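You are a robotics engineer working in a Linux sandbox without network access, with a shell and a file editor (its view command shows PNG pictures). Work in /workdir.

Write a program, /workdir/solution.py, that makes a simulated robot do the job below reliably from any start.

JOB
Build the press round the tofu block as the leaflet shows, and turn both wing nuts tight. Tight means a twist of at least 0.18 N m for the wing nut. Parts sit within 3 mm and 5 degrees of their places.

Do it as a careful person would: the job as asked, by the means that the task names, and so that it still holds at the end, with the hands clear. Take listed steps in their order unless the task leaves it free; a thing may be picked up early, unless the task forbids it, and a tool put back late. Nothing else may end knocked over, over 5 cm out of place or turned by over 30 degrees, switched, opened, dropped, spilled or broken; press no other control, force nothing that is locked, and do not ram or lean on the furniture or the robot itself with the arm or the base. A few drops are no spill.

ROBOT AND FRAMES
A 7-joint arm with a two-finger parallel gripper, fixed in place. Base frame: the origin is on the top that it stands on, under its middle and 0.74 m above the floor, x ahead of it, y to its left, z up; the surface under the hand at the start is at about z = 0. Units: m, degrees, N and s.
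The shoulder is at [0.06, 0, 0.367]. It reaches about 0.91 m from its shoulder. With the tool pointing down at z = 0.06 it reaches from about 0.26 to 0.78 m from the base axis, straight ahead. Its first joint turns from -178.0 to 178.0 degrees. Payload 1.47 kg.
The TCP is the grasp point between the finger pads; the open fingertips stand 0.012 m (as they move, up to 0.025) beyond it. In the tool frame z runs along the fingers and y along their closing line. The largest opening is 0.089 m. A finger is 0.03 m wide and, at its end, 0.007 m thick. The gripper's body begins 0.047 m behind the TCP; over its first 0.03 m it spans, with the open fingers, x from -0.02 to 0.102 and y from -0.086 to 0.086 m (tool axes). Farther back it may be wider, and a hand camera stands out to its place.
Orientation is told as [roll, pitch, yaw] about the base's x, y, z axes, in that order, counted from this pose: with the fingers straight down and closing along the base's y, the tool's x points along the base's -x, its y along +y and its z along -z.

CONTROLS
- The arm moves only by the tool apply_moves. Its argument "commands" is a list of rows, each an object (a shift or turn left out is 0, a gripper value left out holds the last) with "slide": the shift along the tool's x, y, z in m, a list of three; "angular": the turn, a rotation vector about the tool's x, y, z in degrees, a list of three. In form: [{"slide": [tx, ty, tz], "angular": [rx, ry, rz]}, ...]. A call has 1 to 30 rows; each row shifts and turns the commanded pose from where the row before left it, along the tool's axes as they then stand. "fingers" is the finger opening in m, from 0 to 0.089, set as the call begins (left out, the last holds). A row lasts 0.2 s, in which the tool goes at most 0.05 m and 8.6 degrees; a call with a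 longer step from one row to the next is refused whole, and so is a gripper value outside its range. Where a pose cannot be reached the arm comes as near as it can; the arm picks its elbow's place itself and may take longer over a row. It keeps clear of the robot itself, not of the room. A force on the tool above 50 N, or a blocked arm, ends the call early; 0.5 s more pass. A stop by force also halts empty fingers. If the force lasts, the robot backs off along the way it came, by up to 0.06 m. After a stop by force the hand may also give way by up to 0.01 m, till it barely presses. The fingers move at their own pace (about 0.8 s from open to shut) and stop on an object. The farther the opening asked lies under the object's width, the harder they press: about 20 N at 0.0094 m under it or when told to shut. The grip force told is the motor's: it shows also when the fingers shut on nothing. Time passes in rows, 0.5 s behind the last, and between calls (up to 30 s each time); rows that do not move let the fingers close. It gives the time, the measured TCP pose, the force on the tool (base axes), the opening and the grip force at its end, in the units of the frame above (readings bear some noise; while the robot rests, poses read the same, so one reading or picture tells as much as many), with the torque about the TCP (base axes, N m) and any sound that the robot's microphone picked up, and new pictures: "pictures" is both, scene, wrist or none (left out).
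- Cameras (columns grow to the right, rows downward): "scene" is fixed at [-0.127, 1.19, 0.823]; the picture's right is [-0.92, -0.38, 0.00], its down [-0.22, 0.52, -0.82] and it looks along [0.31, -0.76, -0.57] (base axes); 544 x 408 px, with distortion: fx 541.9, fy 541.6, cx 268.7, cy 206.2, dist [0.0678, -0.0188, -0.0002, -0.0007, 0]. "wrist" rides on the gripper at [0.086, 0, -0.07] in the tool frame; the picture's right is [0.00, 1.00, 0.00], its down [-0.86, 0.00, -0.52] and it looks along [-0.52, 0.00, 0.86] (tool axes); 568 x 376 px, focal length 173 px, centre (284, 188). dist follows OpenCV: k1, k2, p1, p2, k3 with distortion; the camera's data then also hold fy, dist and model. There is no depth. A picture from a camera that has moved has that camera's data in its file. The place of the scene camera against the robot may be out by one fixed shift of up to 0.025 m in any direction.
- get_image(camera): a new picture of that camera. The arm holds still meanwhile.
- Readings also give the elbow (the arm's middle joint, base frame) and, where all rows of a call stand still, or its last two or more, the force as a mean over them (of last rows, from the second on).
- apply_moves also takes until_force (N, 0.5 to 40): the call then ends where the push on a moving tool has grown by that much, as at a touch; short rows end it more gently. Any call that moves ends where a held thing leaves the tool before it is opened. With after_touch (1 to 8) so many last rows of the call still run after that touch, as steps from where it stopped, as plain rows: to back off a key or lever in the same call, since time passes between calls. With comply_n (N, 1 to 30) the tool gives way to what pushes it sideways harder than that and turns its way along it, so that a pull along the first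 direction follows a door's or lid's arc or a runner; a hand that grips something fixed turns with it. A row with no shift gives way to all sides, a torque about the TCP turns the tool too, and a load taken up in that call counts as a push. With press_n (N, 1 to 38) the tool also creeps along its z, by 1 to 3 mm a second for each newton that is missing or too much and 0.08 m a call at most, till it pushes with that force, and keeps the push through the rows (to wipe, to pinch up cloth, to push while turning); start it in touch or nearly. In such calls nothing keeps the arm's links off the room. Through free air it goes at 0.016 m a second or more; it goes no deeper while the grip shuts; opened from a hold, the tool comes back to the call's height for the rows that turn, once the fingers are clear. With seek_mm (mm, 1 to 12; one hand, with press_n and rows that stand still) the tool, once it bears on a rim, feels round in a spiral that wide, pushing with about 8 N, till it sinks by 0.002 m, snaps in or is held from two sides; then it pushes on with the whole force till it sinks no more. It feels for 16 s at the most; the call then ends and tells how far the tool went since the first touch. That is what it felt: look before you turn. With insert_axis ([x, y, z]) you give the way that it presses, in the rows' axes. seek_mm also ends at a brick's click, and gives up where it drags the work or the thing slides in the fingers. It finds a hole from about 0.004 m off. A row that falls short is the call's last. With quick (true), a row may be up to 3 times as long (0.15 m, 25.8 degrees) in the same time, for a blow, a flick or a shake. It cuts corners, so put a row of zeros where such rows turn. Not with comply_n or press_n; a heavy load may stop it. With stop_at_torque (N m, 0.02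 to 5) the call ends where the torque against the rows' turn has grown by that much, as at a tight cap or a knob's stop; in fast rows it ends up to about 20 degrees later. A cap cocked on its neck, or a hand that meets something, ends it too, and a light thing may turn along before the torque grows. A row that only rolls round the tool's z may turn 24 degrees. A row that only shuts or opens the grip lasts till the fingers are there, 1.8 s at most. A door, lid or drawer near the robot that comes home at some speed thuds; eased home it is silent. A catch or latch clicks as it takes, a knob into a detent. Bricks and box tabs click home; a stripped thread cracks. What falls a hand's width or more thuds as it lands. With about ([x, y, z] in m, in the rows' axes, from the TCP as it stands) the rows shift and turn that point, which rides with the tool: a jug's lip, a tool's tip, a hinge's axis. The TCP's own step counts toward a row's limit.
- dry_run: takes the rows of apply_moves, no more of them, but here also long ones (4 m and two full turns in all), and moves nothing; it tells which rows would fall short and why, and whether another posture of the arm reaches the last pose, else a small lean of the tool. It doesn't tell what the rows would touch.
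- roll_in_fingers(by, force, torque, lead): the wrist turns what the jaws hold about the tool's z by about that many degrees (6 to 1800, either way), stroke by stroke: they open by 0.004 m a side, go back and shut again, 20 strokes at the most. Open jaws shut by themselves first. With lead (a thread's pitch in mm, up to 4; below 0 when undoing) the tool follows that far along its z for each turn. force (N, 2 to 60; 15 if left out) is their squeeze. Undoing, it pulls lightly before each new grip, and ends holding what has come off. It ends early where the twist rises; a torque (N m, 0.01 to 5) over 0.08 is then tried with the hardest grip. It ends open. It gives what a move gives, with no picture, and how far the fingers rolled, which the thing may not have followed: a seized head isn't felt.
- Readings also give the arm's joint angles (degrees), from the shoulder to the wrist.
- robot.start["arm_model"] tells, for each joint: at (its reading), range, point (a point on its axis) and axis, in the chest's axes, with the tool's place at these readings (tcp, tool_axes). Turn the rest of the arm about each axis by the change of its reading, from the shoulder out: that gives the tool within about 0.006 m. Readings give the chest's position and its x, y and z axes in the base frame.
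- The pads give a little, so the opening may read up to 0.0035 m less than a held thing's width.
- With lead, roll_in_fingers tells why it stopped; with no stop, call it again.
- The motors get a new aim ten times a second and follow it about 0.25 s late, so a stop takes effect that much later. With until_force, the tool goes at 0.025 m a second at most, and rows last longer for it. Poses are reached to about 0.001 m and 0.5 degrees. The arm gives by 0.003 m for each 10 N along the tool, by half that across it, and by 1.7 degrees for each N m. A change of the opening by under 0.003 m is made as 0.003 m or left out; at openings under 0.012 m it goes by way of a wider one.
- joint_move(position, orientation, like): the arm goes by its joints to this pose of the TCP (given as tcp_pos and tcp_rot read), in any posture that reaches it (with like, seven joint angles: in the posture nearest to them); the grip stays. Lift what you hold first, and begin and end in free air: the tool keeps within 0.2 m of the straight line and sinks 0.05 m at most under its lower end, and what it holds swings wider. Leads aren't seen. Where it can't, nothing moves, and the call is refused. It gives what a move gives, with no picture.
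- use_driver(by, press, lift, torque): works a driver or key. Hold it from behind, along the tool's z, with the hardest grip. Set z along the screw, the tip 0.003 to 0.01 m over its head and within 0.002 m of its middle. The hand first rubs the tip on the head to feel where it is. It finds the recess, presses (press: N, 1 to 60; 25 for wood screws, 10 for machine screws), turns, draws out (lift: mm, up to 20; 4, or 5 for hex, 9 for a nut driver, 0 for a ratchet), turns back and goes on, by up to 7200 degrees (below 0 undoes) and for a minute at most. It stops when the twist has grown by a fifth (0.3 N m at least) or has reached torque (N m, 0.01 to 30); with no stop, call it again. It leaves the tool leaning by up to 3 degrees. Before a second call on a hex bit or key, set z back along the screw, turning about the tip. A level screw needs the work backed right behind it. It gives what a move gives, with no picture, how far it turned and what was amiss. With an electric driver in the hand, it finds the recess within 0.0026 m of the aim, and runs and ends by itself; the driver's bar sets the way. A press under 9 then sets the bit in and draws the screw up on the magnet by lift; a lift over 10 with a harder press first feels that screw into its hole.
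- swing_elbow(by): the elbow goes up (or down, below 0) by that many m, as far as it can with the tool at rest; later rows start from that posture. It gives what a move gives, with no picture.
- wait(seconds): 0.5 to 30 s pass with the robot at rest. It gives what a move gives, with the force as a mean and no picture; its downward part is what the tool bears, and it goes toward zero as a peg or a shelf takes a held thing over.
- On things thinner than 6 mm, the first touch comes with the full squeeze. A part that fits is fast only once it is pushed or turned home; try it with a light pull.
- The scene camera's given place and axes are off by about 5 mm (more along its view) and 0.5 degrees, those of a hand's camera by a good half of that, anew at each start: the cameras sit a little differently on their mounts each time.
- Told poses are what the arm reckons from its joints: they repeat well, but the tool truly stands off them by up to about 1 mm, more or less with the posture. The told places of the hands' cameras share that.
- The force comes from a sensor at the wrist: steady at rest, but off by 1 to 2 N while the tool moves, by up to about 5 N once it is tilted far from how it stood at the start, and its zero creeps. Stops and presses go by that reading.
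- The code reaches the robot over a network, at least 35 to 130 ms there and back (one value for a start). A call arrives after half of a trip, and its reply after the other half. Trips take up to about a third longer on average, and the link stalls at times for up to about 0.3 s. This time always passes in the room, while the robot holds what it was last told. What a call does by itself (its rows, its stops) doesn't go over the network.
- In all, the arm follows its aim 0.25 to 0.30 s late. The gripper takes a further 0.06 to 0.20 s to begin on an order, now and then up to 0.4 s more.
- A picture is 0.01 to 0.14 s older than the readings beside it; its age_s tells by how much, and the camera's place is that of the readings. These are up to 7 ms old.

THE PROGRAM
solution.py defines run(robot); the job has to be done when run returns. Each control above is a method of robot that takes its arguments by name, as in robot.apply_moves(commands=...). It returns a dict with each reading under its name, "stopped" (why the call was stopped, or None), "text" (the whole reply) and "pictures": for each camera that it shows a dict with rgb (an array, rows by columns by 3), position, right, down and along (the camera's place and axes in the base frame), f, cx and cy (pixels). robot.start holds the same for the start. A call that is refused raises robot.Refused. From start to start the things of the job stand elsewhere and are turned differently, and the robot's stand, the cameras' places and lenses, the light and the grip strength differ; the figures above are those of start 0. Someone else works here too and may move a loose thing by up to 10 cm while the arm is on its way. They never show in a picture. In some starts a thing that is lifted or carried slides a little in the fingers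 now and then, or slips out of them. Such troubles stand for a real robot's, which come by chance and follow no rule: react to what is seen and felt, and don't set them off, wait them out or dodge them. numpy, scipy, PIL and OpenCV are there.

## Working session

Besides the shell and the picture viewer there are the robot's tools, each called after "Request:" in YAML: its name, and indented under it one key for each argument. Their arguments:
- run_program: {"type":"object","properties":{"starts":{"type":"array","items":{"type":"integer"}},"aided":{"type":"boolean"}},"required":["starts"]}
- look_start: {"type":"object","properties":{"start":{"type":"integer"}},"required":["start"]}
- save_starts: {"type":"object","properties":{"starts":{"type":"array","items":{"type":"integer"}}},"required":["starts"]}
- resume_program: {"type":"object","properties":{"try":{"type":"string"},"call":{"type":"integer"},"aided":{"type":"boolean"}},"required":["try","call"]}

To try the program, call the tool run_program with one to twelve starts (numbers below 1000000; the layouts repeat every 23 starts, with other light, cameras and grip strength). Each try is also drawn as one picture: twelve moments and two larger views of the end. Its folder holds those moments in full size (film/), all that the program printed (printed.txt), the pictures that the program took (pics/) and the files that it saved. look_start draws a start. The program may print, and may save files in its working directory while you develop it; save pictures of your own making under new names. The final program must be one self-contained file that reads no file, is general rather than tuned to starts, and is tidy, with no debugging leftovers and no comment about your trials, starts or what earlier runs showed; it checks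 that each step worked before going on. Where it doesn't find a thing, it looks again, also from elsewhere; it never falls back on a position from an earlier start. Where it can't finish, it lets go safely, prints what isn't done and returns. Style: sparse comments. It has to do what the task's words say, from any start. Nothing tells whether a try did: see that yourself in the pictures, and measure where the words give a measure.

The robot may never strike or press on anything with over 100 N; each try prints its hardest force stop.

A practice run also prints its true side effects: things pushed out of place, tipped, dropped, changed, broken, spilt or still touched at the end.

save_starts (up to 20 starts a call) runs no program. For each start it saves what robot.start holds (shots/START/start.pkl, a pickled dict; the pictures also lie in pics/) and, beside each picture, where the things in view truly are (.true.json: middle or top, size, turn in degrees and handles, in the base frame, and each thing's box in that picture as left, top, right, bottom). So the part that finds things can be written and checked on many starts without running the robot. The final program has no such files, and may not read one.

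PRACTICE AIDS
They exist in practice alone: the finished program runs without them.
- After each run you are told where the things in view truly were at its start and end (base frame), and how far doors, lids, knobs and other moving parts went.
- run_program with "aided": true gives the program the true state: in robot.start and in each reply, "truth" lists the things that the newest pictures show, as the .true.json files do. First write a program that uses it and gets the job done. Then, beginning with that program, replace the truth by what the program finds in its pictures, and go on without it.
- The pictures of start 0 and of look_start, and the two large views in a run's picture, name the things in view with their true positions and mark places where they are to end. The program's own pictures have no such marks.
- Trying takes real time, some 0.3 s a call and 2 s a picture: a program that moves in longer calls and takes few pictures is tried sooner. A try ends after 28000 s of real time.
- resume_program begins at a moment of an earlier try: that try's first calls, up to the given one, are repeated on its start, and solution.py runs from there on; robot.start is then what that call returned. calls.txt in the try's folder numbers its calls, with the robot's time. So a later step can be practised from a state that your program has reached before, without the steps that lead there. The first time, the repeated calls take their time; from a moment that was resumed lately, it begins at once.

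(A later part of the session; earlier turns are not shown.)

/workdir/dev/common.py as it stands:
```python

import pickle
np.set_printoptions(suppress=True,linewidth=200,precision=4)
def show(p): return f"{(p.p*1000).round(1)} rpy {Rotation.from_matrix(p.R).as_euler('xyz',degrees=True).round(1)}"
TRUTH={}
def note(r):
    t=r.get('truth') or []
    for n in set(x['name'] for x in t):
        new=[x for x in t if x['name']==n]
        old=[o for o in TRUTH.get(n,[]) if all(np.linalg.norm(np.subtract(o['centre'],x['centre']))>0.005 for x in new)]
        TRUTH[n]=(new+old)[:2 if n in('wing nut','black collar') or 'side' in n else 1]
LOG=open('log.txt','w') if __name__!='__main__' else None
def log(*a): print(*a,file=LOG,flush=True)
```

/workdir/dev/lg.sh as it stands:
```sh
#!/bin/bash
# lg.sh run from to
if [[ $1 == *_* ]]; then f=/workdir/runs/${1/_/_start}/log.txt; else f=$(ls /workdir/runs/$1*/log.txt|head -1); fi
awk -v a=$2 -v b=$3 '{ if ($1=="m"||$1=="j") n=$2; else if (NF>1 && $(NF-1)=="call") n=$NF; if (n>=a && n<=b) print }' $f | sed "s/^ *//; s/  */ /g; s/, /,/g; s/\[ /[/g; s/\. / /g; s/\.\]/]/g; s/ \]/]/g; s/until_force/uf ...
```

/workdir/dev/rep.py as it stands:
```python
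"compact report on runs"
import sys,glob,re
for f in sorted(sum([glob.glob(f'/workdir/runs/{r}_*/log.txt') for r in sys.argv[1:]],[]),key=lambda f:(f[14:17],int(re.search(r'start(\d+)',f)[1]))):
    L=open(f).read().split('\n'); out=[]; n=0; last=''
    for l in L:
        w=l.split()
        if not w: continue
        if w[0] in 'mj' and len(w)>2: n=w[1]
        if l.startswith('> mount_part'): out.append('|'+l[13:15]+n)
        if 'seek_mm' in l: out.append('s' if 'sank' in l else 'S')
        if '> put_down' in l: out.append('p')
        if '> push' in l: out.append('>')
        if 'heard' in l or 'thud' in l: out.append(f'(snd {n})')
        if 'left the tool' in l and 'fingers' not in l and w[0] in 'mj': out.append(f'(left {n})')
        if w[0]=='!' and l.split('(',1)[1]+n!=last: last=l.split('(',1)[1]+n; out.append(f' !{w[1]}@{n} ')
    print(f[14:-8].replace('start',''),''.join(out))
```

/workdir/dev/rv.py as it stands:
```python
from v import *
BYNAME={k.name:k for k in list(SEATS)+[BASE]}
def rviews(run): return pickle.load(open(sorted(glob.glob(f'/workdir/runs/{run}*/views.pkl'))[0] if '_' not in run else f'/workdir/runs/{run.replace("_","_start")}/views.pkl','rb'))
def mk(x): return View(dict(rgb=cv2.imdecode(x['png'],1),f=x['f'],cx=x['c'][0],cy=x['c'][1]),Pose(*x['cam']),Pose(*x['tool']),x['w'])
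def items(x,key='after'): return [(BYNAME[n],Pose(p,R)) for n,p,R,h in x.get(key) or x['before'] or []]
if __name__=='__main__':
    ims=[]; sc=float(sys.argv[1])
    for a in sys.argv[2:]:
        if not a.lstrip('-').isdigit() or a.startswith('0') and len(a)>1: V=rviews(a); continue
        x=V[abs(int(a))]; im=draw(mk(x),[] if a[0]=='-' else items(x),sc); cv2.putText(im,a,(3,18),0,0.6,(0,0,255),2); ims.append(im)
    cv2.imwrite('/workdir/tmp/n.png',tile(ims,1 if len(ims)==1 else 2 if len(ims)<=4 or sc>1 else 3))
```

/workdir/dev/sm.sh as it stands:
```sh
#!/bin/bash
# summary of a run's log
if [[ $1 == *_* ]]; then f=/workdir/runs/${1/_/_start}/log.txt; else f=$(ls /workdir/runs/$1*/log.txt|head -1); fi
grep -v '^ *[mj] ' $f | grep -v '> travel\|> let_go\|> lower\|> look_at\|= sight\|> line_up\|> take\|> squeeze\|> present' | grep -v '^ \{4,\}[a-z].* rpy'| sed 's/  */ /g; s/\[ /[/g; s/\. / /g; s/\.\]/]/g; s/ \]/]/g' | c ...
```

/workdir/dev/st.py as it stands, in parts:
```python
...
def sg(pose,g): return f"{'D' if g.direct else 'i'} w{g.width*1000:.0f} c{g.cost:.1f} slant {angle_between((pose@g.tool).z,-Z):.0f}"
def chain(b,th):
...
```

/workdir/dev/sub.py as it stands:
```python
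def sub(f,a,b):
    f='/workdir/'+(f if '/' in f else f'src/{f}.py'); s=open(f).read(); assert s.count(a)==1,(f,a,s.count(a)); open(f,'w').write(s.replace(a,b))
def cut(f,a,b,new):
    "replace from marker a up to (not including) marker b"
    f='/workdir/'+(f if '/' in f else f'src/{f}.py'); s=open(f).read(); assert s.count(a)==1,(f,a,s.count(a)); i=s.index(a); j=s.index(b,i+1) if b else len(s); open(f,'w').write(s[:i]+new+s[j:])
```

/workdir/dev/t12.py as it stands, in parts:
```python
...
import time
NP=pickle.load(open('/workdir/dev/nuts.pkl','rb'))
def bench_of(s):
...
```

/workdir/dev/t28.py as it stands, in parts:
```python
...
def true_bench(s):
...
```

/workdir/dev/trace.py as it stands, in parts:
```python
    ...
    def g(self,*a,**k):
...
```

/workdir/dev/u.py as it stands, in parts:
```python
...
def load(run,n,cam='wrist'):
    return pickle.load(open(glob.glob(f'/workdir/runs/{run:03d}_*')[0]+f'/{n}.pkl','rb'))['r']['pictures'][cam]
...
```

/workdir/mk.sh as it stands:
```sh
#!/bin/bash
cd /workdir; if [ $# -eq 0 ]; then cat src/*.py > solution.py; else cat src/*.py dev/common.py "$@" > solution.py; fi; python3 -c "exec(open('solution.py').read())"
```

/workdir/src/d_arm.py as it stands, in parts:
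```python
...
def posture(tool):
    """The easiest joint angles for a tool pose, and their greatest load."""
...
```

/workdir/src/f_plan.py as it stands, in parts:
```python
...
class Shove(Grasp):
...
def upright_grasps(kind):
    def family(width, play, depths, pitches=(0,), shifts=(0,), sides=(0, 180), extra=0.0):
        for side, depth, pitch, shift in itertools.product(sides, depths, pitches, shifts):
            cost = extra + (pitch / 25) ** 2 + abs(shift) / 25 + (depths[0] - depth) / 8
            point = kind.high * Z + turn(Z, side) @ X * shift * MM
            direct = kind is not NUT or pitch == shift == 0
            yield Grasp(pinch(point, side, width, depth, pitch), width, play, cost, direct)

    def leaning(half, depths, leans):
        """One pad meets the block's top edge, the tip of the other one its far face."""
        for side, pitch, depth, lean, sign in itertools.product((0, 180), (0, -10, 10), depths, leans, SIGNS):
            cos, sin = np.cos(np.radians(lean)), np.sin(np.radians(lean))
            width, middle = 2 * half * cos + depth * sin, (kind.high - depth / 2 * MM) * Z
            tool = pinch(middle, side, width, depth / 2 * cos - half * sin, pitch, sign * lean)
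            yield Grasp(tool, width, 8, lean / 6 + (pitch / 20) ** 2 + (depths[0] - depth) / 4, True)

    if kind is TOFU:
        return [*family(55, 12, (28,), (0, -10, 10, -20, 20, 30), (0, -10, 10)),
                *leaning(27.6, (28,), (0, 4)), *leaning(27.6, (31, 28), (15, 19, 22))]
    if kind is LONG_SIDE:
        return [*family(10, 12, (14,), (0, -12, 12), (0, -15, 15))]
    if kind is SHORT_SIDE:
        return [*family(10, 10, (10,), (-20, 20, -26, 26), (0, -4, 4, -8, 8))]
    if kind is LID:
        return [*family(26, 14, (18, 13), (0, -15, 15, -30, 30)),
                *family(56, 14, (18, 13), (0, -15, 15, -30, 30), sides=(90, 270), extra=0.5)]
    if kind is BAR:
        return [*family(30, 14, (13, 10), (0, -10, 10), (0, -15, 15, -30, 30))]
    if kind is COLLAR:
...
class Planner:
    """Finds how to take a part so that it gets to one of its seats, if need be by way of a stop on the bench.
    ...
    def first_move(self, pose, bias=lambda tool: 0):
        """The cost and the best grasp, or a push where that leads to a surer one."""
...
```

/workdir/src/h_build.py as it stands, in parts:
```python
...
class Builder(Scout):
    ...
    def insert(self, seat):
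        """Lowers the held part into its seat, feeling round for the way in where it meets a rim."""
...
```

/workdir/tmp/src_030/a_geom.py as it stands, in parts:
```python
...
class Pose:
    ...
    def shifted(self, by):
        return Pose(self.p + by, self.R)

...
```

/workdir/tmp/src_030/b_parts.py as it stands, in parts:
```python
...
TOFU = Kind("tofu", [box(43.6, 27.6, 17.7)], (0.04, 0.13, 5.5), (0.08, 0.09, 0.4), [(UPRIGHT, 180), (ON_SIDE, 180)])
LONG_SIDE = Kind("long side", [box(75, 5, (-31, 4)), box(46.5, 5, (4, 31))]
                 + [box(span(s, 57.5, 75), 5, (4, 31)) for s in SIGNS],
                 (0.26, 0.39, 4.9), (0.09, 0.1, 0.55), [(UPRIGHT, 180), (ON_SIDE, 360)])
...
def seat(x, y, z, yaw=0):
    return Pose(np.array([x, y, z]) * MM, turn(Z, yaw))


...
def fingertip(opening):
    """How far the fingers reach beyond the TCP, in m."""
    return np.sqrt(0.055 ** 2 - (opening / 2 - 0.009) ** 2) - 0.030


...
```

Request:
run_program:
  starts: [13,16,17,20,22,12]
  aided: true

```text
start 13: the program ran to its end; ended at 1185 s after 605 calls; force stops 0; side effects: none; picture: runs/034_start13/film.png
truly, at the start (base frame, m): tofu press base middle [0.332, 0.298, 0.07], turned -87.0 degrees; tofu block middle [0.196, 0.033, 0.028], turned -90.0 degrees; long mould side middle [0.198, 0.592, 0.041], turned -89.0 degrees; short mould side middle [0.348, 0.594, 0.037], turned -89.0 degrees; black collar middle [0.297, 0.101, 0.016], turned 170.0 degrees; long mould side middle [0.273, 0.593, 0.041], turned -89.0 degrees; short mould side middle [0.423, 0.594, 0.037], turned -89.0 degrees; black collar middle [0.301, -0.001, 0.016], turned -90.0 degrees; press lid middle [0.229, -0.131, 0.03], turned -8.0 degrees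; press bar middle [0.44, -0.09, 0.018], turned -67.0 degrees; wing nut middle [0.31, -0.038, 0.019], turned 11.0 degrees; wing nut middle [0.331, -0.183, 0.019], turned 64.0 degrees; tofu press leaflet middle [0.595, 0.295, 0.133], turned -91.0 degrees; green board middle [0.313, 0.613, 0.011], turned -89.0 degrees
truly, at the end (base frame, m): tofu press base middle [0.332, 0.297, 0.07], turned -87.0 degrees; long mould side middle [0.296, 0.295, 0.051], turned -87.0 degrees; short mould side middle [0.329, 0.35, 0.055], turned -176.0 degrees; black collar middle [0.327, 0.395, 0.126], turned -55.0 degrees; long mould side middle [0.368, 0.3, 0.051], turned -87.0 degrees; short mould side middle [0.335, 0.245, 0.055], turned 4.0 degrees; black collar middle [0.337, 0.199, 0.126], turned -104.0 degrees; press lid middle [0.333, 0.298, 0.084], turned -87.0 degrees; press bar middle [0.332, 0.298, 0.112], turned 93.0 degrees; wing nut middle [0.327, 0.395, 0.143], turned -81.0 degrees; wing nut middle [0.337, 0.199, 0.143], turned 82.0 degrees; tofu press leaflet middle [0.604, 0.296, 0.133], turned -90.0 degrees; teal board middle [0.291, -0.041, 0.005], turned -90.0 degrees
Trying again: the hand didn't get there (stopped in row 2: the arm was blocked (hand on something outside); the commanded pose is now the measured one).
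Trying again: the wing nut isn't in the fingers.
The press is built and both wing nuts are tight.
cpu 124 pics 98 clock 1184.7

start 16: the program ran to its end; ended at 1304 s after 486 calls; force stops 0; side effects: none; picture: runs/034_start16/film.png
truly, at the start (base frame, m): tofu press base middle [0.297, 0.288, 0.07], turned -88.0 degrees; tofu block middle [0.251, 0.02, 0.028], turned 42.0 degrees; long mould side middle [0.198, 0.57, 0.041], turned -90.0 degrees; short mould side middle [0.348, 0.57, 0.037], turned -90.0 degrees; black collar middle [0.318, 0.103, 0.016], turned -60.0 degrees; long mould side middle [0.273, 0.57, 0.041], turned -90.0 degrees; short mould side middle [0.423, 0.57, 0.037], turned -90.0 degrees; black collar middle [0.343, -0.025, 0.016], turned -121.0 degrees; press lid middle [0.237, -0.107, 0.03], turned 100.0 degrees; press bar middle [0.413, -0.03, 0.018], turned -90.0 degrees; wing nut middle [0.31, -0.091, 0.019], turned 27.0 degrees; wing nut middle [0.272, -0.212, 0.008], turned -10.0 degrees; teal board middle [0.313, -0.03, 0.005], turned -90.0 degrees; tofu press leaflet middle [0.588, 0.28, 0.133], turned -90.0 degrees
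truly, at the end (base frame, m): tofu press base middle [0.295, 0.288, 0.07], turned -88.0 degrees; long mould side middle [0.26, 0.286, 0.051], turned -88.0 degrees; short mould side middle [0.293, 0.34, 0.055], turned 2.0 degrees; black collar middle [0.291, 0.386, 0.126], turned -21.0 degrees; long mould side middle [0.332, 0.289, 0.051], turned -88.0 degrees; short mould side middle [0.297, 0.236, 0.055], turned 2.0 degrees; black collar middle [0.3, 0.19, 0.126], turned -107.0 degrees; press lid middle [0.296, 0.289, 0.084], turned 92.0 degrees; press bar middle [0.295, 0.289, 0.112], turned 92.0 degrees; wing nut middle [0.313, -0.089, 0.019], turned 27.0 degrees; wing nut middle [0.272, -0.212, 0.008], turned -10.0 degrees; teal board middle [0.313, -0.03, 0.005], turned -90.0 degrees; tofu press leaflet middle [0.588, 0.28, 0.133], turned -90.0 degrees
Trying again: the collar doesn't sit right.
Trying again: the collar isn't where it was.
Trying again: the collar isn't where it was.
Trying again: the collar isn't where it was.
Trying again: the collar isn't where it was.
Trying again: the collar isn't where it was.
Trying again: the collar isn't where it was.
Trying again: the collar can't be gripped where it lies.
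Trying again: the collar isn't where it was.
Trying again: the collar isn't where it was.
Trying again: the collar isn't where it was.
Trying again: the collar isn't where it was.
Trying again: the collar isn't where it was.
Trying again: the collar isn't where it was.
Trying again: the collar isn't where it was.
Trying again: the collar isn't where it was.
Stopped: the collar couldn't be fitted. Not done: collar, wing nut, wing nut.
cpu 494 pics 148 clock 1304.1

start 17: the program ran to its end; ended at 1417 s after 672 calls; force stops 0; side effects: none; picture: runs/034_start17/film.png
truly, at the start (base frame, m): tofu press base middle [0.303, 0.253, 0.07], turned -88.0 degrees; tofu block middle [0.199, -0.009, 0.028], turned -90.0 degrees; long mould side middle [0.197, 0.539, 0.041], turned -89.0 degrees; short mould side middle [0.347, 0.542, 0.037], turned -89.0 degrees; black collar middle [0.281, 0.068, 0.016], turned 132.0 degrees; long mould side middle [0.272, 0.54, 0.041], turned -89.0 degrees; short mould side middle [0.422, 0.544, 0.037], turned -89.0 degrees; black collar middle [0.503, -0.065, 0.006], turned 143.0 degrees; press lid middle [0.227, -0.242, 0.03], turned -47.0 degrees; press bar middle [0.394, -0.083, 0.018], turned -90.0 degrees; wing nut middle [0.355, -0.115, 0.019], turned -96.0 degrees; wing nut middle [0.393, -0.251, 0.009], turned -96.0 degrees; tofu press leaflet middle [0.595, 0.249, 0.133], turned -92.0 degrees; teal board middle [0.294, -0.083, 0.005], turned -90.0 degrees
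truly, at the end (base frame, m): tofu press base middle [0.302, 0.249, 0.07], turned -88.0 degrees; long mould side middle [0.338, 0.251, 0.051], turned 92.0 degrees; short mould side middle [0.301, 0.301, 0.055], turned 1.0 degrees; black collar middle [0.304, 0.151, 0.126], turned -7.0 degrees; long mould side middle [0.266, 0.249, 0.051], turned -88.0 degrees; short mould side middle [0.304, 0.198, 0.055], turned 1.0 degrees; black collar middle [0.299, 0.347, 0.126], turned -88.0 degrees; press lid middle [0.303, 0.25, 0.084], turned 92.0 degrees; press bar middle [0.302, 0.25, 0.112], turned -88.0 degrees; wing nut middle [0.3, 0.347, 0.143], turned -95.0 degrees; wing nut middle [0.305, 0.152, 0.143], turned -8.0 degrees; teal board middle [0.294, -0.083, 0.005], turned -90.0 degrees; tofu press leaflet middle [0.595, 0.249, 0.133], turned -92.0 degrees
Trying again: the arm stopped on its way (the held thing left the tool; the commanded pose is now the measured one).
Trying again: the arm stopped on its way (the held thing left the tool; the commanded pose is now the measured one).
Trying again: the arm stopped on its way (the held thing left the tool; the commanded pose is now the measured one).
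Trying again: the short side isn't where it was.
The press is built and both wing nuts are tight.
cpu 273 pics 117 clock 1417.1

start 20: the program ran to its end; ended at 1219 s after 620 calls; force stops 0; side effects: none; picture: runs/034_start20/film.png
truly, at the start (base frame, m): tofu press base middle [0.366, 0.287, 0.07], turned -95.0 degrees; tofu block middle [0.201, 0.037, 0.028], turned -89.0 degrees; long mould side middle [0.198, 0.57, 0.041], turned -90.0 degrees; short mould side middle [0.348, 0.57, 0.037], turned -90.0 degrees; black collar middle [0.363, 0.107, 0.016], turned -120.0 degrees; long mould side middle [0.273, 0.57, 0.041], turned -90.0 degrees; short mould side middle [0.423, 0.57, 0.037], turned -90.0 degrees; black collar middle [0.267, -0.006, 0.016], turned 47.0 degrees; press lid middle [0.223, -0.126, 0.03], turned -127.0 degrees; press bar middle [0.475, -0.086, 0.017], turned -22.0 degrees; wing nut middle [0.381, -0.206, 0.009], turned 97.0 degrees; wing nut middle [0.256, -0.222, 0.009], turned -112.0 degrees; green board middle [0.313, 0.59, 0.011], turned -90.0 degrees
truly, at the end (base frame, m): tofu press base middle [0.365, 0.287, 0.07], turned -95.0 degrees; long mould side middle [0.329, 0.29, 0.051], turned -95.0 degrees; short mould side middle [0.369, 0.339, 0.055], turned 175.0 degrees; black collar middle [0.374, 0.385, 0.126], turned -97.0 degrees; long mould side middle [0.4, 0.284, 0.051], turned -95.0 degrees; short mould side middle [0.36, 0.235, 0.055], turned -5.0 degrees; black collar middle [0.356, 0.19, 0.126], turned -65.0 degrees; press lid middle [0.365, 0.287, 0.084], turned -95.0 degrees; press bar middle [0.364, 0.286, 0.112], turned 85.0 degrees; wing nut middle [0.373, 0.385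, 0.143], turned 86.0 degrees; wing nut middle [0.356, 0.189, 0.143], turned 28.0 degrees; tofu press leaflet middle [0.591, 0.266, 0.133], turned -88.0 degrees; teal board middle [0.296, -0.037, 0.005], turned -89.0 degrees; green board middle [0.313, 0.59, 0.011], turned -90.0 degrees
The press is built and both wing nuts are tight.
cpu 146 pics 98 clock 1218.5

start 22: the program ran to its end; ended at 1288 s after 644 calls; force stops 0; side effects: none; picture: runs/034_start22/film.png
truly, at the start (base frame, m): tofu press base middle [0.486, 0.042, 0.07], turned -136.0 degrees; tofu block middle [0.274, -0.019, 0.028], turned 29.0 degrees; long mould side middle [0.614, 0.334, 0.041], turned -135.0 degrees; short mould side middle [0.72, 0.228, 0.037], turned -135.0 degrees; black collar middle [0.402, -0.086, 0.016], turned -46.0 degrees; long mould side middle [0.667, 0.281, 0.041], turned -135.0 degrees; short mould side middle [0.773, 0.174, 0.037], turned -135.0 degrees; black collar middle [0.289, -0.138, 0.016], turned -138.0 degrees; press lid middle [0.197, -0.124, 0.03], turned -110.0 degrees; press bar middle [0.317, -0.276, 0.018], turned -166.0 degrees; wing nut middle [0.247, -0.191, 0.019], turned 100.0 degrees; wing nut middle [0.139, -0.286, 0.009], turned -130.0 degrees; tofu press leaflet middle [0.679, -0.159, 0.133], turned -136.0 degrees; teal board middle [0.253, -0.158, 0.005], turned -138.0 degrees
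truly, at the end (base frame, m): tofu press base middle [0.486, 0.042, 0.07], turned -136.0 degrees; long mould side middle [0.461, 0.068, 0.051], turned -136.0 degrees; short mould side middle [0.524, 0.078, 0.055], turned 134.0 degrees; black collar middle [0.557, 0.11, 0.126], turned 126.0 degrees; long mould side middle [0.511, 0.016, 0.051], turned -136.0 degrees; short mould side middle [0.449, 0.006, 0.055], turned -46.0 degrees; black collar middle [0.416, -0.026, 0.126], turned 57.0 degrees; press lid middle [0.487, 0.041, 0.084], turned -136.0 degrees; press bar middle [0.486, 0.042, 0.112], turned 44.0 degrees; wing nut middle [0.556, 0.11, 0.143], turned 38.0 degrees; wing nut middle [0.415, -0.026, 0.143], turned -171.0 degrees; teal board middle [0.253, -0.158, 0.005], turned -138.0 degrees; tofu press leaflet middle [0.679, -0.159, 0.133], turned -136.0 degrees
Trying again: the fingers didn't get down to the lid.
Trying again: the arm stopped on its way (the held thing left the tool; the commanded pose is now the measured one).
Trying again: the wing nut isn't in the fingers.
The press is built and both wing nuts are tight.
cpu 154 pics 110 clock 1287.5

start 12: the program ran to its end; ended at 886 s after 251 calls; force stops 0; side effects: none; picture: runs/034_start12/film.png
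truly, at the start (base frame, m): tofu press base middle [0.302, 0.333, 0.07], turned -89.0 degrees; tofu block middle [0.208, 0.104, 0.028], turned -89.0 degrees; long mould side middle [0.198, 0.62, 0.041], turned -90.0 degrees; short mould side middle [0.348, 0.62, 0.037], turned -90.0 degrees; black collar middle [0.273, 0.112, 0.016], turned -173.0 degrees; long mould side middle [0.273, 0.62, 0.041], turned -90.0 degrees; short mould side middle [0.423, 0.62, 0.037], turned -90.0 degrees; black collar middle [0.456, 0.06, 0.016], turned 22.0 degrees; press lid middle [0.235, -0.077, 0.03], turned 34.0 degrees; press bar middle [0.404, 0.031, 0.018], turned -89.0 degrees; wing nut middle [0.461, -0.063, 0.019], turned 126.0 degrees; wing nut middle [0.362, -0.139, 0.009], turned 105.0 degrees; green board middle [0.313, 0.64, 0.011], turned -90.0 degrees; tofu press leaflet middle [0.59, 0.388, 0.133], turned -90.0 degrees
truly, at the end (base frame, m): tofu press base middle [0.302, 0.333, 0.07], turned -89.0 degrees; tofu block middle [0.176, 0.108, 0.028], turned -88.0 degrees; long mould side middle [0.198, 0.62, 0.041], turned -90.0 degrees; short mould side middle [0.348, 0.62, 0.037], turned -90.0 degrees; black collar middle [0.273, 0.112, 0.016], turned -173.0 degrees; long mould side middle [0.273, 0.62, 0.041], turned -90.0 degrees; short mould side middle [0.423, 0.62, 0.037], turned -90.0 degrees; black collar middle [0.456, 0.06, 0.016], turned 22.0 degrees; press lid middle [0.235, -0.077, 0.03], turned 34.0 degrees; press bar middle [0.404, 0.031, 0.018], turned -89.0 degrees; wing nut middle [0.46, -0.06, 0.019], turned 126.0 degrees; wing nut middle [0.362, -0.139, 0.009], turned 105.0 degrees; teal board middle [0.304, 0.03, 0.005], turned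 -89.0 degrees
Trying again: the tofu isn't in the fingers.
Trying again: the tofu isn't in the fingers.
Trying again: the tofu isn't in the fingers.
Trying again: the tofu isn't in the fingers.
Trying again: the tofu can't be gripped where it lies.
Trying again: the arm finds no way there.
Trying again: the tofu can't be gripped where it lies.
Trying again: the tofu can't be gripped where it lies.
Trying again: the tofu can't be gripped where it lies.
Trying again: the tofu can't be gripped where it lies.
Trying again: the tofu can't be gripped where it lies.
Trying again: the tofu can't be gripped where it lies.
Trying again: the tofu can't be gripped where it lies.
Trying again: the tofu can't be gripped where it lies.
Trying again: the tofu can't be gripped where it lies.
Trying again: the tofu can't be gripped where it lies.
Trying again: the tofu can't be gripped where it lies.
Stopped: the tofu couldn't be fitted. Not done: tofu, long side, long side, short side, short side, lid, bar, collar, collar, wing nut, wing nut.
cpu 569 pics 67 clock 885.4
```

```bash
cd /workdir; python3 dev/rep.py 034
```

```text
034_12 |to38(left 57)(left 59) !inspect_grip@63 (left 96)(left 97) !inspect_grip@102 (left 126) !inspect_grip@126 (left 150)(left 153) !inspect_grip@156  !approach@167  !travel@172  !approach@176  !approach@181  !approach@186  !approach@191  !approach@197  !approach@202  !approach@208  !approach@213  !approach@218  !approach@223  !approach@229  !mount_part@234 
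034_13 |to38(left 54)(left 56)|lo74S|lo102|sh125|sh152|li179|ba209s|co237|co268|wi297p !travel@316 p !inspect_grip@339 |wi456p
034_16 |to38|lo70|lo94s|sh119s|sh145S|li169|ba201|co228s|co259s !confirm@288  !recognise@300  !recognise@313  !recognise@326  !recognise@339  !recognise@352  !recognise@365  !approach@371  !recognise@383  !recognise@396  !recognise@409  !recognise@422  !recognise@435  !recognise@448  !recognise@461  !recognise@474  !mount_part@480 
034_17 |to38(left 64) !travel@64 p|lo103(snd 119)(left 119) !travel@119 |lo149p(snd 164)(left 164) !travel@164 |sh195 !recognise@212 |sh244|li269|ba298|co323|co351s|wi384p|wi514>p
034_20 |to38|lo74|lo103|sh128s|sh154|li181|ba212|co237|co265|wi294>p|wi450>p
034_22 |to38|lo72|lo98|sh122|sh152|li179 !reach_for@188 |ba224|co250|co278|wi304p|wi439>p(snd 472)(left 472) !travel@472 p(left 491) !inspect_grip@495 p
```

```bash
cd /workdir; dev/lg.sh 034_12 46 63 150 | grep -v 'look_at\|> travel\|^m [0-9]* 2 \[0 0 0\]\|= sight\|^! [sla]'; echo; dev/sm.sh 034_12 | grep 'recognise\|inspect_grip' | head -24
```

```text
m 46 19 [-6.4 0 36.6] {uf: 4} [212.1 101.5 45.3] [-15.3,9.6,-91.8] w 68.8 g 0.1 F [0.4,0.5,-0.4] T [-0.07,0.05,0.01] 
> take tofu [208.3 103.6 27.6] rpy [-0 0 91]  call 46
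> squeeze_gently 0.06057 call 46
m 47 5 [0 0 0] {fingers: 0.0624} [212.1 101.4 45.3] [-15.3,9.6,-91.8] w 61.9 g 0.1 F [0.2,0.2,-0.5] T [-0.03,0.01,-0.01] 
m 49 5 [0 0 0] {fingers: 0.0593} [212.4 101.4 45.5] [-15.2,9.6,-91.8] w 59.5 g 1.2 F [1.2,0.2,0.2] T [-0.05,-0.03,0.01] 
m 51 5 [0 0 0] {fingers: 0.0562} [211.6 101.3 44.9] [-15.1,9.6,-91.8] w 56.9 g 2.1 F [-0.7,0.2,-0.1] T [-0.02,0.05,-0.01] stopped in row 5: the held t
m 53 5 [0 0 0] {fingers: 0.0531} [211 101 44.6] [-14.9,9.6,-91.8] w 55.9 g 2.1 F [-0.5,0.3,-0.5] T [-0.04,0.08,0.01] stopped in row 5: the held thing 
m 55 5 [0 0 0] {fingers: 0.05} [210.3 101.3 45] [-14.7,9.6,-91.7] w 52.0 g 5.8 F [-0.5,0.1,-0.1] T [0.0,0.06,0.04] 
m 57 5 [2.7 -4.1 -15.2] {uf: 15} [210.8 100.7 60.5] [-15.0,9.8,-91.7] w 49.9 g 8.5 F [0.3,-0.2,0.1] T [-0.12,-0.16,-0.01] stopped in row 5: the held t
= inspect_grip 0.2516 vs grasp [-0.3 -1.1 -0.1] rpy [0.6 -0.2 0.2] TRUE d [3.3 -0.1 14] yaw -89.0 tilt 4 v17
> line_up [0 0 46] rpy [0 0 0] call 58
m 59 5 [12.8 -19.2 -71.5] {} [210.3 100.5 103.9] [-15.0,9.7,-91.7] w 50.8 g 0.1 F [0.5,0.1,-0.6] T [0.0,0.08,0.01] stopped in row 3: the held thing le
m 60 3 [5.3 -8.1 -30.1] {} [210.6 100.3 135.5] [-15.0,9.7,-91.7] w 50.8 g 0.0 F [0.2,0.2,-0.4] T [0.0,0.02,-0.01] 
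m 61 6 [14.3 -21.7 -80.9] {} [210.1 100 221.1] [-15.0,9.7,-91.6] w 50.8 g 0.1 F [0.3,0.3,-0.5] T [-0.04,0.06,0.0] 
j 62 [304 331 221] [52 27 -13 103 -153 -58 114] [1 0 -1 -0 1 -0 -0] w 50.8 g 0.0 
m 63 4 [-14 21.1 81.1] {} [304.1 330.4 135.5] [-14.7,9.3,-91.9] w 50.8 g 0.2 F [0.4,0.5,-0.8] T [-0.05,0.06,0.01] 
! inspect_grip Lost("the tofu isnt in the fingers")

 = recognise 0.8281 tofu [208.3 103.7 27.7] rpy [-0 0 90.8] TRUE d [0.3 -0.3 -0.3] yaw -89.0 tilt 0 v15
 = recognise 0.7731 tofu [208.3 103.6 27.6] rpy [-0 0 91] TRUE d [0.3 -0.4 -0.4] yaw -89.0 tilt 0 v16
 = inspect_grip 0.2516 vs grasp [-0.3 -1.1 -0.1] rpy [0.6 -0.2 0.2] TRUE d [3.3 -0.1 14] yaw -89.0 tilt 4 v17
 ! inspect_grip Lost("the tofu isn't in the fingers")
 = recognise 0.5252 tofu [202.7 123.7 27.7] rpy [-0 -0 90.1] TRUE d [-0.3 20.7 -0.3] yaw -90.0 tilt 0 v21
 = recognise 0.7533 tofu [203.4 102.2 28.8] rpy [1.1 -1.1 90.1] TRUE d [0.4 -0.8 0.8] yaw -90.0 tilt 0 v22
 = recognise 0.7337 tofu [203 102.7 27.6] rpy [-0 0 90.5] TRUE d [-0 -0.3 -0.4] yaw -90.0 tilt 0 v23
 = recognise 0.7053 tofu [203 103 27.5] rpy [-0 0 90.6] TRUE d [0 -0 -0.5] yaw -90.0 tilt 0 v24
 = inspect_grip 0.5415 vs grasp [-0.8 -0.5 -0.2] rpy [0.4 0.3 -0] TRUE d [2.5 -0.9 6.3] yaw -89.0 tilt 9 v25
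 ! inspect_grip Lost("the tofu isn't in the fingers")
 = recognise 0.7091 tofu [192 139.1 27.6] rpy [-0 0 85.7] TRUE d [0 0.1 -0.4] yaw -94.0 tilt 0 v29
 = recognise 0.8358 tofu [191.6 138.2 26.5] rpy [-1.5 1.2 86.2] TRUE d [-0.4 -0.8 -1.5] yaw -94.0 tilt 0 v30
 ! inspect_grip Lost("the tofu isn't in the fingers")
 = recognise 0.7138 tofu [189.2 140.1 27.6] rpy [0 0 -93.6] TRUE d [0.2 0.1 -0.4] yaw -94.0 tilt 0 v34
 = recognise 0.7972 tofu [188.7 140.6 26.4] rpy [1.4 0.6 -94] TRUE d [-0.3 0.6 -1.6] yaw -94.0 tilt 0 v35
 = inspect_grip 0.3032 vs grasp [0.9 -0.2 -0.9] rpy [0.1 0.1 0.2] TRUE d [1.8 0.4 3.5] yaw -93.0 tilt 9 v36
 ! inspect_grip Lost("the tofu isn't in the fingers")
```

```bash
cd /workdir; grep -h -A12 '"tofu block"' shots/12/pics/000_scene.true.json | tr -d ' \n' | cut -c1-200; echo; cat > tmp/ed.py <<'E'
import sys; sys.path.insert(0,'/workdir/dev')
from sub import *
cut('f_plan','    def leaning(half','    if kind is LONG_SIDE:\n        return [*family','''    if kind is TOFU:
        by_the_ends = [family(87.5, 1.5, (28 - abs(pitch) / 10,), (pitch,), (pitch / 6,), (90, 270), 2)
                       for pitch in range(-50, 51, 5)]
        return [*family(55, 12, (28,), (0, -10, 10, -20, 20, 30), (0, -10, 10)), *itertools.chain(*by_the_ends)]
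''')
sub('f_plan','cost = extra + (pitch / 25) ** 2 +','cost = extra + min((pitch / 25) ** 2, abs(pitch) / 20) +')
E
python3 tmp/ed.py; ./mk.sh dev/trace.py; cd dev; cat > t29.py <<'E'
from t28 import *
for s in (0,1,4,8,12,13,17,18,20,21):
    b=true_bench(s); th=[t for t in b.loose if t.kind is TOFU][0]; P=Planner(b,th)
    for sh in (0,-0.02) if s in(12,13) else (0,):
        pose=th.pose.shifted(sh*X); c,g=P.first_move(pose)
        if not g: print(s,None); continue
        t=pose@g.tool; sc,seat=P.best_seat(g)
        print(s,(pose.p*1000).round(),f'{c:.1f}',sg(pose,g),'cam',t.x.round(1),'tip',((t.p+t.z*fingertip(g.width)-pose.p)*1000).round(),posture(t)[0].round(),'seat',round(sc,1),sc<9 and posture(b.base.pose@seat@g.tool)[0].round())
E
python3 t29.py | sed 's/\. / /g; s/  */ /g'
```

```text
{"time_s":0.0,"things":[{"name":"tofupressbase","centre":[0.302,0.333,0.07],"size":[0.24,0.16,0.14],"yaw":-89.0,"tilt":0,"foot_top_z":[0.0,0.14],"box":[235,182,300,247]},{"name":"tofublock","centre":[

0 [218 -55 28.] 5.3 D w88 c2.5 slant 15 cam [ 1 -0 -0.3] tip [-9 0 -8.] [ 15 36 -40 150 -132 -22 110.] seat 1.2 [ 47 15 -4 158 36 21 14.]
1 [204 1 28.] 4.8 D w88 c2.5 slant 15 cam [ 1 -0.1 -0.3] tip [-9 1 -8.] [ -25 33 37 155 128 -20 -114.] seat 0.7 [ 40 24 -2 140 21 30 20.]
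4 [214 67 28.] 4.5 D w88 c2.1 slant 5 cam [ 1 -0 -0.1] tip [ -3 0 -10.] [ 20 23 17 159 133 -5 -96.] seat 0.8 [ 48 25 1 140 -8 20 -22.]
8 [214 39 28.] 4.5 D w88 c2.1 slant 5 cam [ 1 0 -0.1] tip [ -3 -0 -10.] [ 16 22 13 160 133 -4 -106.] seat 0.8 [ 45 26 -1 138 11 20 34.]
12 [208 104 28.] 4.6 D w88 c2.2 slant 10 cam [ 1 0 -0.2] tip [-6 -0 -9.] [ 4 31 38 154 128 -15 -90.] seat 0.8 [ 54 27 -1 134 19 26 34.]
12 [188 104 28.] 4.7 D w88 c2.2 slant 10 cam [ 1 0 -0.2] tip [-6 -0 -9.] [ 11 28 35 157 130 -11 -88.] seat 0.8 [ 54 27 -1 134 19 26 34.]
13 [196 33 28.] 4.9 D w88 c2.8 slant 20 cam [ 0.9 -0 -0.3] tip [-12 0 -7.] [ 35 38 -37 152 -127 -28 126.] seat 0.5 [ 45 30 -1 128 21 40 22.]
13 [176 33 28.] 7.4 D w88 c3.6 slant 30 cam [ 0.9 -0 -0.5] tip [-17 0 -4.] [ 36 46 -35 146 -133 -36 134.] seat 0.4 [ 39 34 2 120 22 52 20.]
17 [199 -9 28.] 4.9 D w88 c2.8 slant 20 cam [ 0.9 -0 -0.3] tip [-12 0 -7.] [ -30 38 37 151 130 -27 -124.] seat 0.5 [ 45 24 -2 139 24 35 18.]
18 [212 50 28.] 4.6 D w88 c2.1 slant 5 cam [ 1 -0 -0.1] tip [ -3 0 -10.] [ 18 22 14 160 134 -4 -100.] seat 0.8 [ 46 25 -1 140 11 19 32.]
20 [201 37 28.] 4.6 D w88 c2.5 slant 15 cam [ 1 0 -0.3] tip [-9 -0 -8.] [ -15 33 38 155 130 -19 -110.] seat 0.5 [ 38 27 1 138 -67 12 -70.]
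21 [ 237 -266 24.] 3.3 D w88 c2.0 slant 12 cam [-0.1 1 -0.2] tip [ 0 -2 -10.] [ -81 27 14 147 -117 10 -50.] seat 0.9 [ 78 25 -26 147 47 15 104.]
```

```bash
cd /workdir; python3 -c "
import json
print([t['size'] for t in json.load(open('shots/12/pics/000_scene.true.json'))['things'] if 'block' in t['name']])"; sed -i 's#(pitch,), (pitch / 6,)#(pitch,), (-pitch / 6,)#' src/f_plan.py; cat > dev/tofu_only.py <<'E'

_pl=Builder.parts_left
Builder.parts_left=lambda s:[k for k in _pl(s) if k is TOFU]
E
./mk.sh dev/trace.py dev/tofu_only.py; dev/lg.sh 034_16 272 300 170 | grep -v 'look_at\|> travel\|= sight\|^j'| head -32; cd dev; python3 rv.py 1.2 034_16 69 70 71 73
```

```text
[[0.088, 0.056, 0.036]]
> line_up [-98 0 126] rpy [0 0 -90] call 272
m 273 5 [0 0 -74.4] {} [342.7 -24.8 127.3] [0.1,-0.2,-90.6] w 23.0 g 21.9 F [0.3,-0.1,-0.1] T [-0.01,0.07,-0.01] 
= inspect_grip 0.859 vs grasp [-0.3 -1.4 -0.7] rpy [0.5 -0 0.1] TRUE d [-0.1 -1 -1.5] yaw -118.0 tilt 0 v69
= locate_base 0.3483 [294.6 289.5 -0] rpy [0 -0 92.6] TRUE d [-0.4 1.5 -70] yaw -88.0 tilt 0
m 276 1 [0.8 0.3 10] {} [299.4 192.1 187] [0.0,-0.5,-87.5] w 23.0 g 22.1 F [0.4,0.0,0.5] T [-0.02,0.09,-0.01] 
m 277 3 [0.1 0 12.4] {uf: 5} [299.7 193.7 174.5] [0.0,-0.5,-87.5] w 23.0 g 21.8 F [-0.2,-0.1,0.2] T [-0.01,0.0,0.0] 
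= inspect_grip 0.8086 vs grasp [-0.1 -1.6 -0.7] rpy [0.6 0 0.1] TRUE d [-0.3 -1.1 -1.1] yaw -118.0 tilt 0 v70
= locate_base 0.3345 [294.8 289.7 0] rpy [0 -0 92.7] TRUE d [-0.2 1.7 -70] yaw -88.0 tilt 0
> insert [-98 0 126] rpy [0 0 -90] call 278
m 279 1 [0.4 0.1 0.1] {} [299.7 193.5 174.4] [0.0,-0.5,-87.5] w 23.0 g 21.5 F [-0.1,0.0,0.1] T [-0.01,0.01,0.0] 
m 280 13 [0.1 0 9.8] {uf: 3.5} [299.8 193.7 165.9] [0.0,-0.5,-87.5] w 23.0 g 21.8 F [0.5,0.0,0.4] T [0.0,0.08,-0.01] stopped in row 13 F
m 281 2 [0 0 0] {press_n: 6,seek_mm: 4} [299.7 191 154.5] [-0.2,-0.6,-87.5] w 22.2 g 22.3 F [0.4,0.4,0.5] T [-0.02,0.08,0.0] stopped in row 2: it sank and bears again,or 
m 282 1 [0 0 0] {fingers: 0.036} [299.7 191 154.4] [-0.2,-0.6,-87.5] w 35.5 g 0.2 F [0.5,0.0,0.1] T [-0.03,0.09,0.0] 
m 283 4 [-0.4 0 -35] {} [299.9 191.3 189.3] [-0.2,-0.5,-87.4] w 35.5 g 0.1 F [0.2,0.1,0.2] T [-0.03,0.06,0.01] 
m 285 3 [-0.2 -0.1 -20.1] {} [299.7 191.3 209.5] [-0.2,-0.5,-87.4] w 35.5 g 0.1 F [0.2,-0.1,-0.4] T [-0.01,0.06,0.0] 
= locate_base 0.4565 [294.7 288.9 0] rpy [0 -0 92.5] TRUE d [-0.3 0.9 -70] yaw -88.0 tilt 0
= locate_base 0.3938 [295.1 288.3 -0] rpy [0 -0 92.3] TRUE d [0.1 0.3 -70] yaw -88.0 tilt 0
! confirm Failed("the collar doesnt sit right")
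! attempt Failed("the collar doesnt sit right")
> recover collar [299.5 188.7 134.2] rpy [0.1 0.1 2.5] call 289
m 290 1 [0 0 0] {fingers: 0.089} [271.3 230 219.8] [0.0,0.1,118.2] w 88.9 g 0.1 F [0.2,0.3,0.2] T [-0.07,0.06,0.0] 
> look_round [0.2995 0.1887 0.1342] call 290
wing nut [310 -89.7 18.9] rpy [91.6 -5.8 28.8]
wing nut [272.6 -210.8 8.3] rpy [121.8 -0 -8.2]
> find collar call 294
> look_round [0.2951 0.2883 -0] call 294
wing nut [310 -89.7 18.9] rpy [91.6 -5.8 28.8]
wing nut [272.6 -210.8 8.3] rpy [121.8 -0 -8.2]
collar [291.6 147.1 12.3] rpy [-4 -87.5 -174]
> attempt collar [291.6 147.1 12.3] rpy [-4 -87.5 -174] call 298
> approach collar [291.6 147.1 12.3] rpy [-4 -87.5 -174]  call 298
m 300 5 [22.8 0 85] {fingers: 0.0225} [291.3 136.6 112.6] [0.2,-15.0,91.9] w 21.8 g 0.2 F [0.1,-0.3,-0.1] T [0.04,0.03,0.0] 
```

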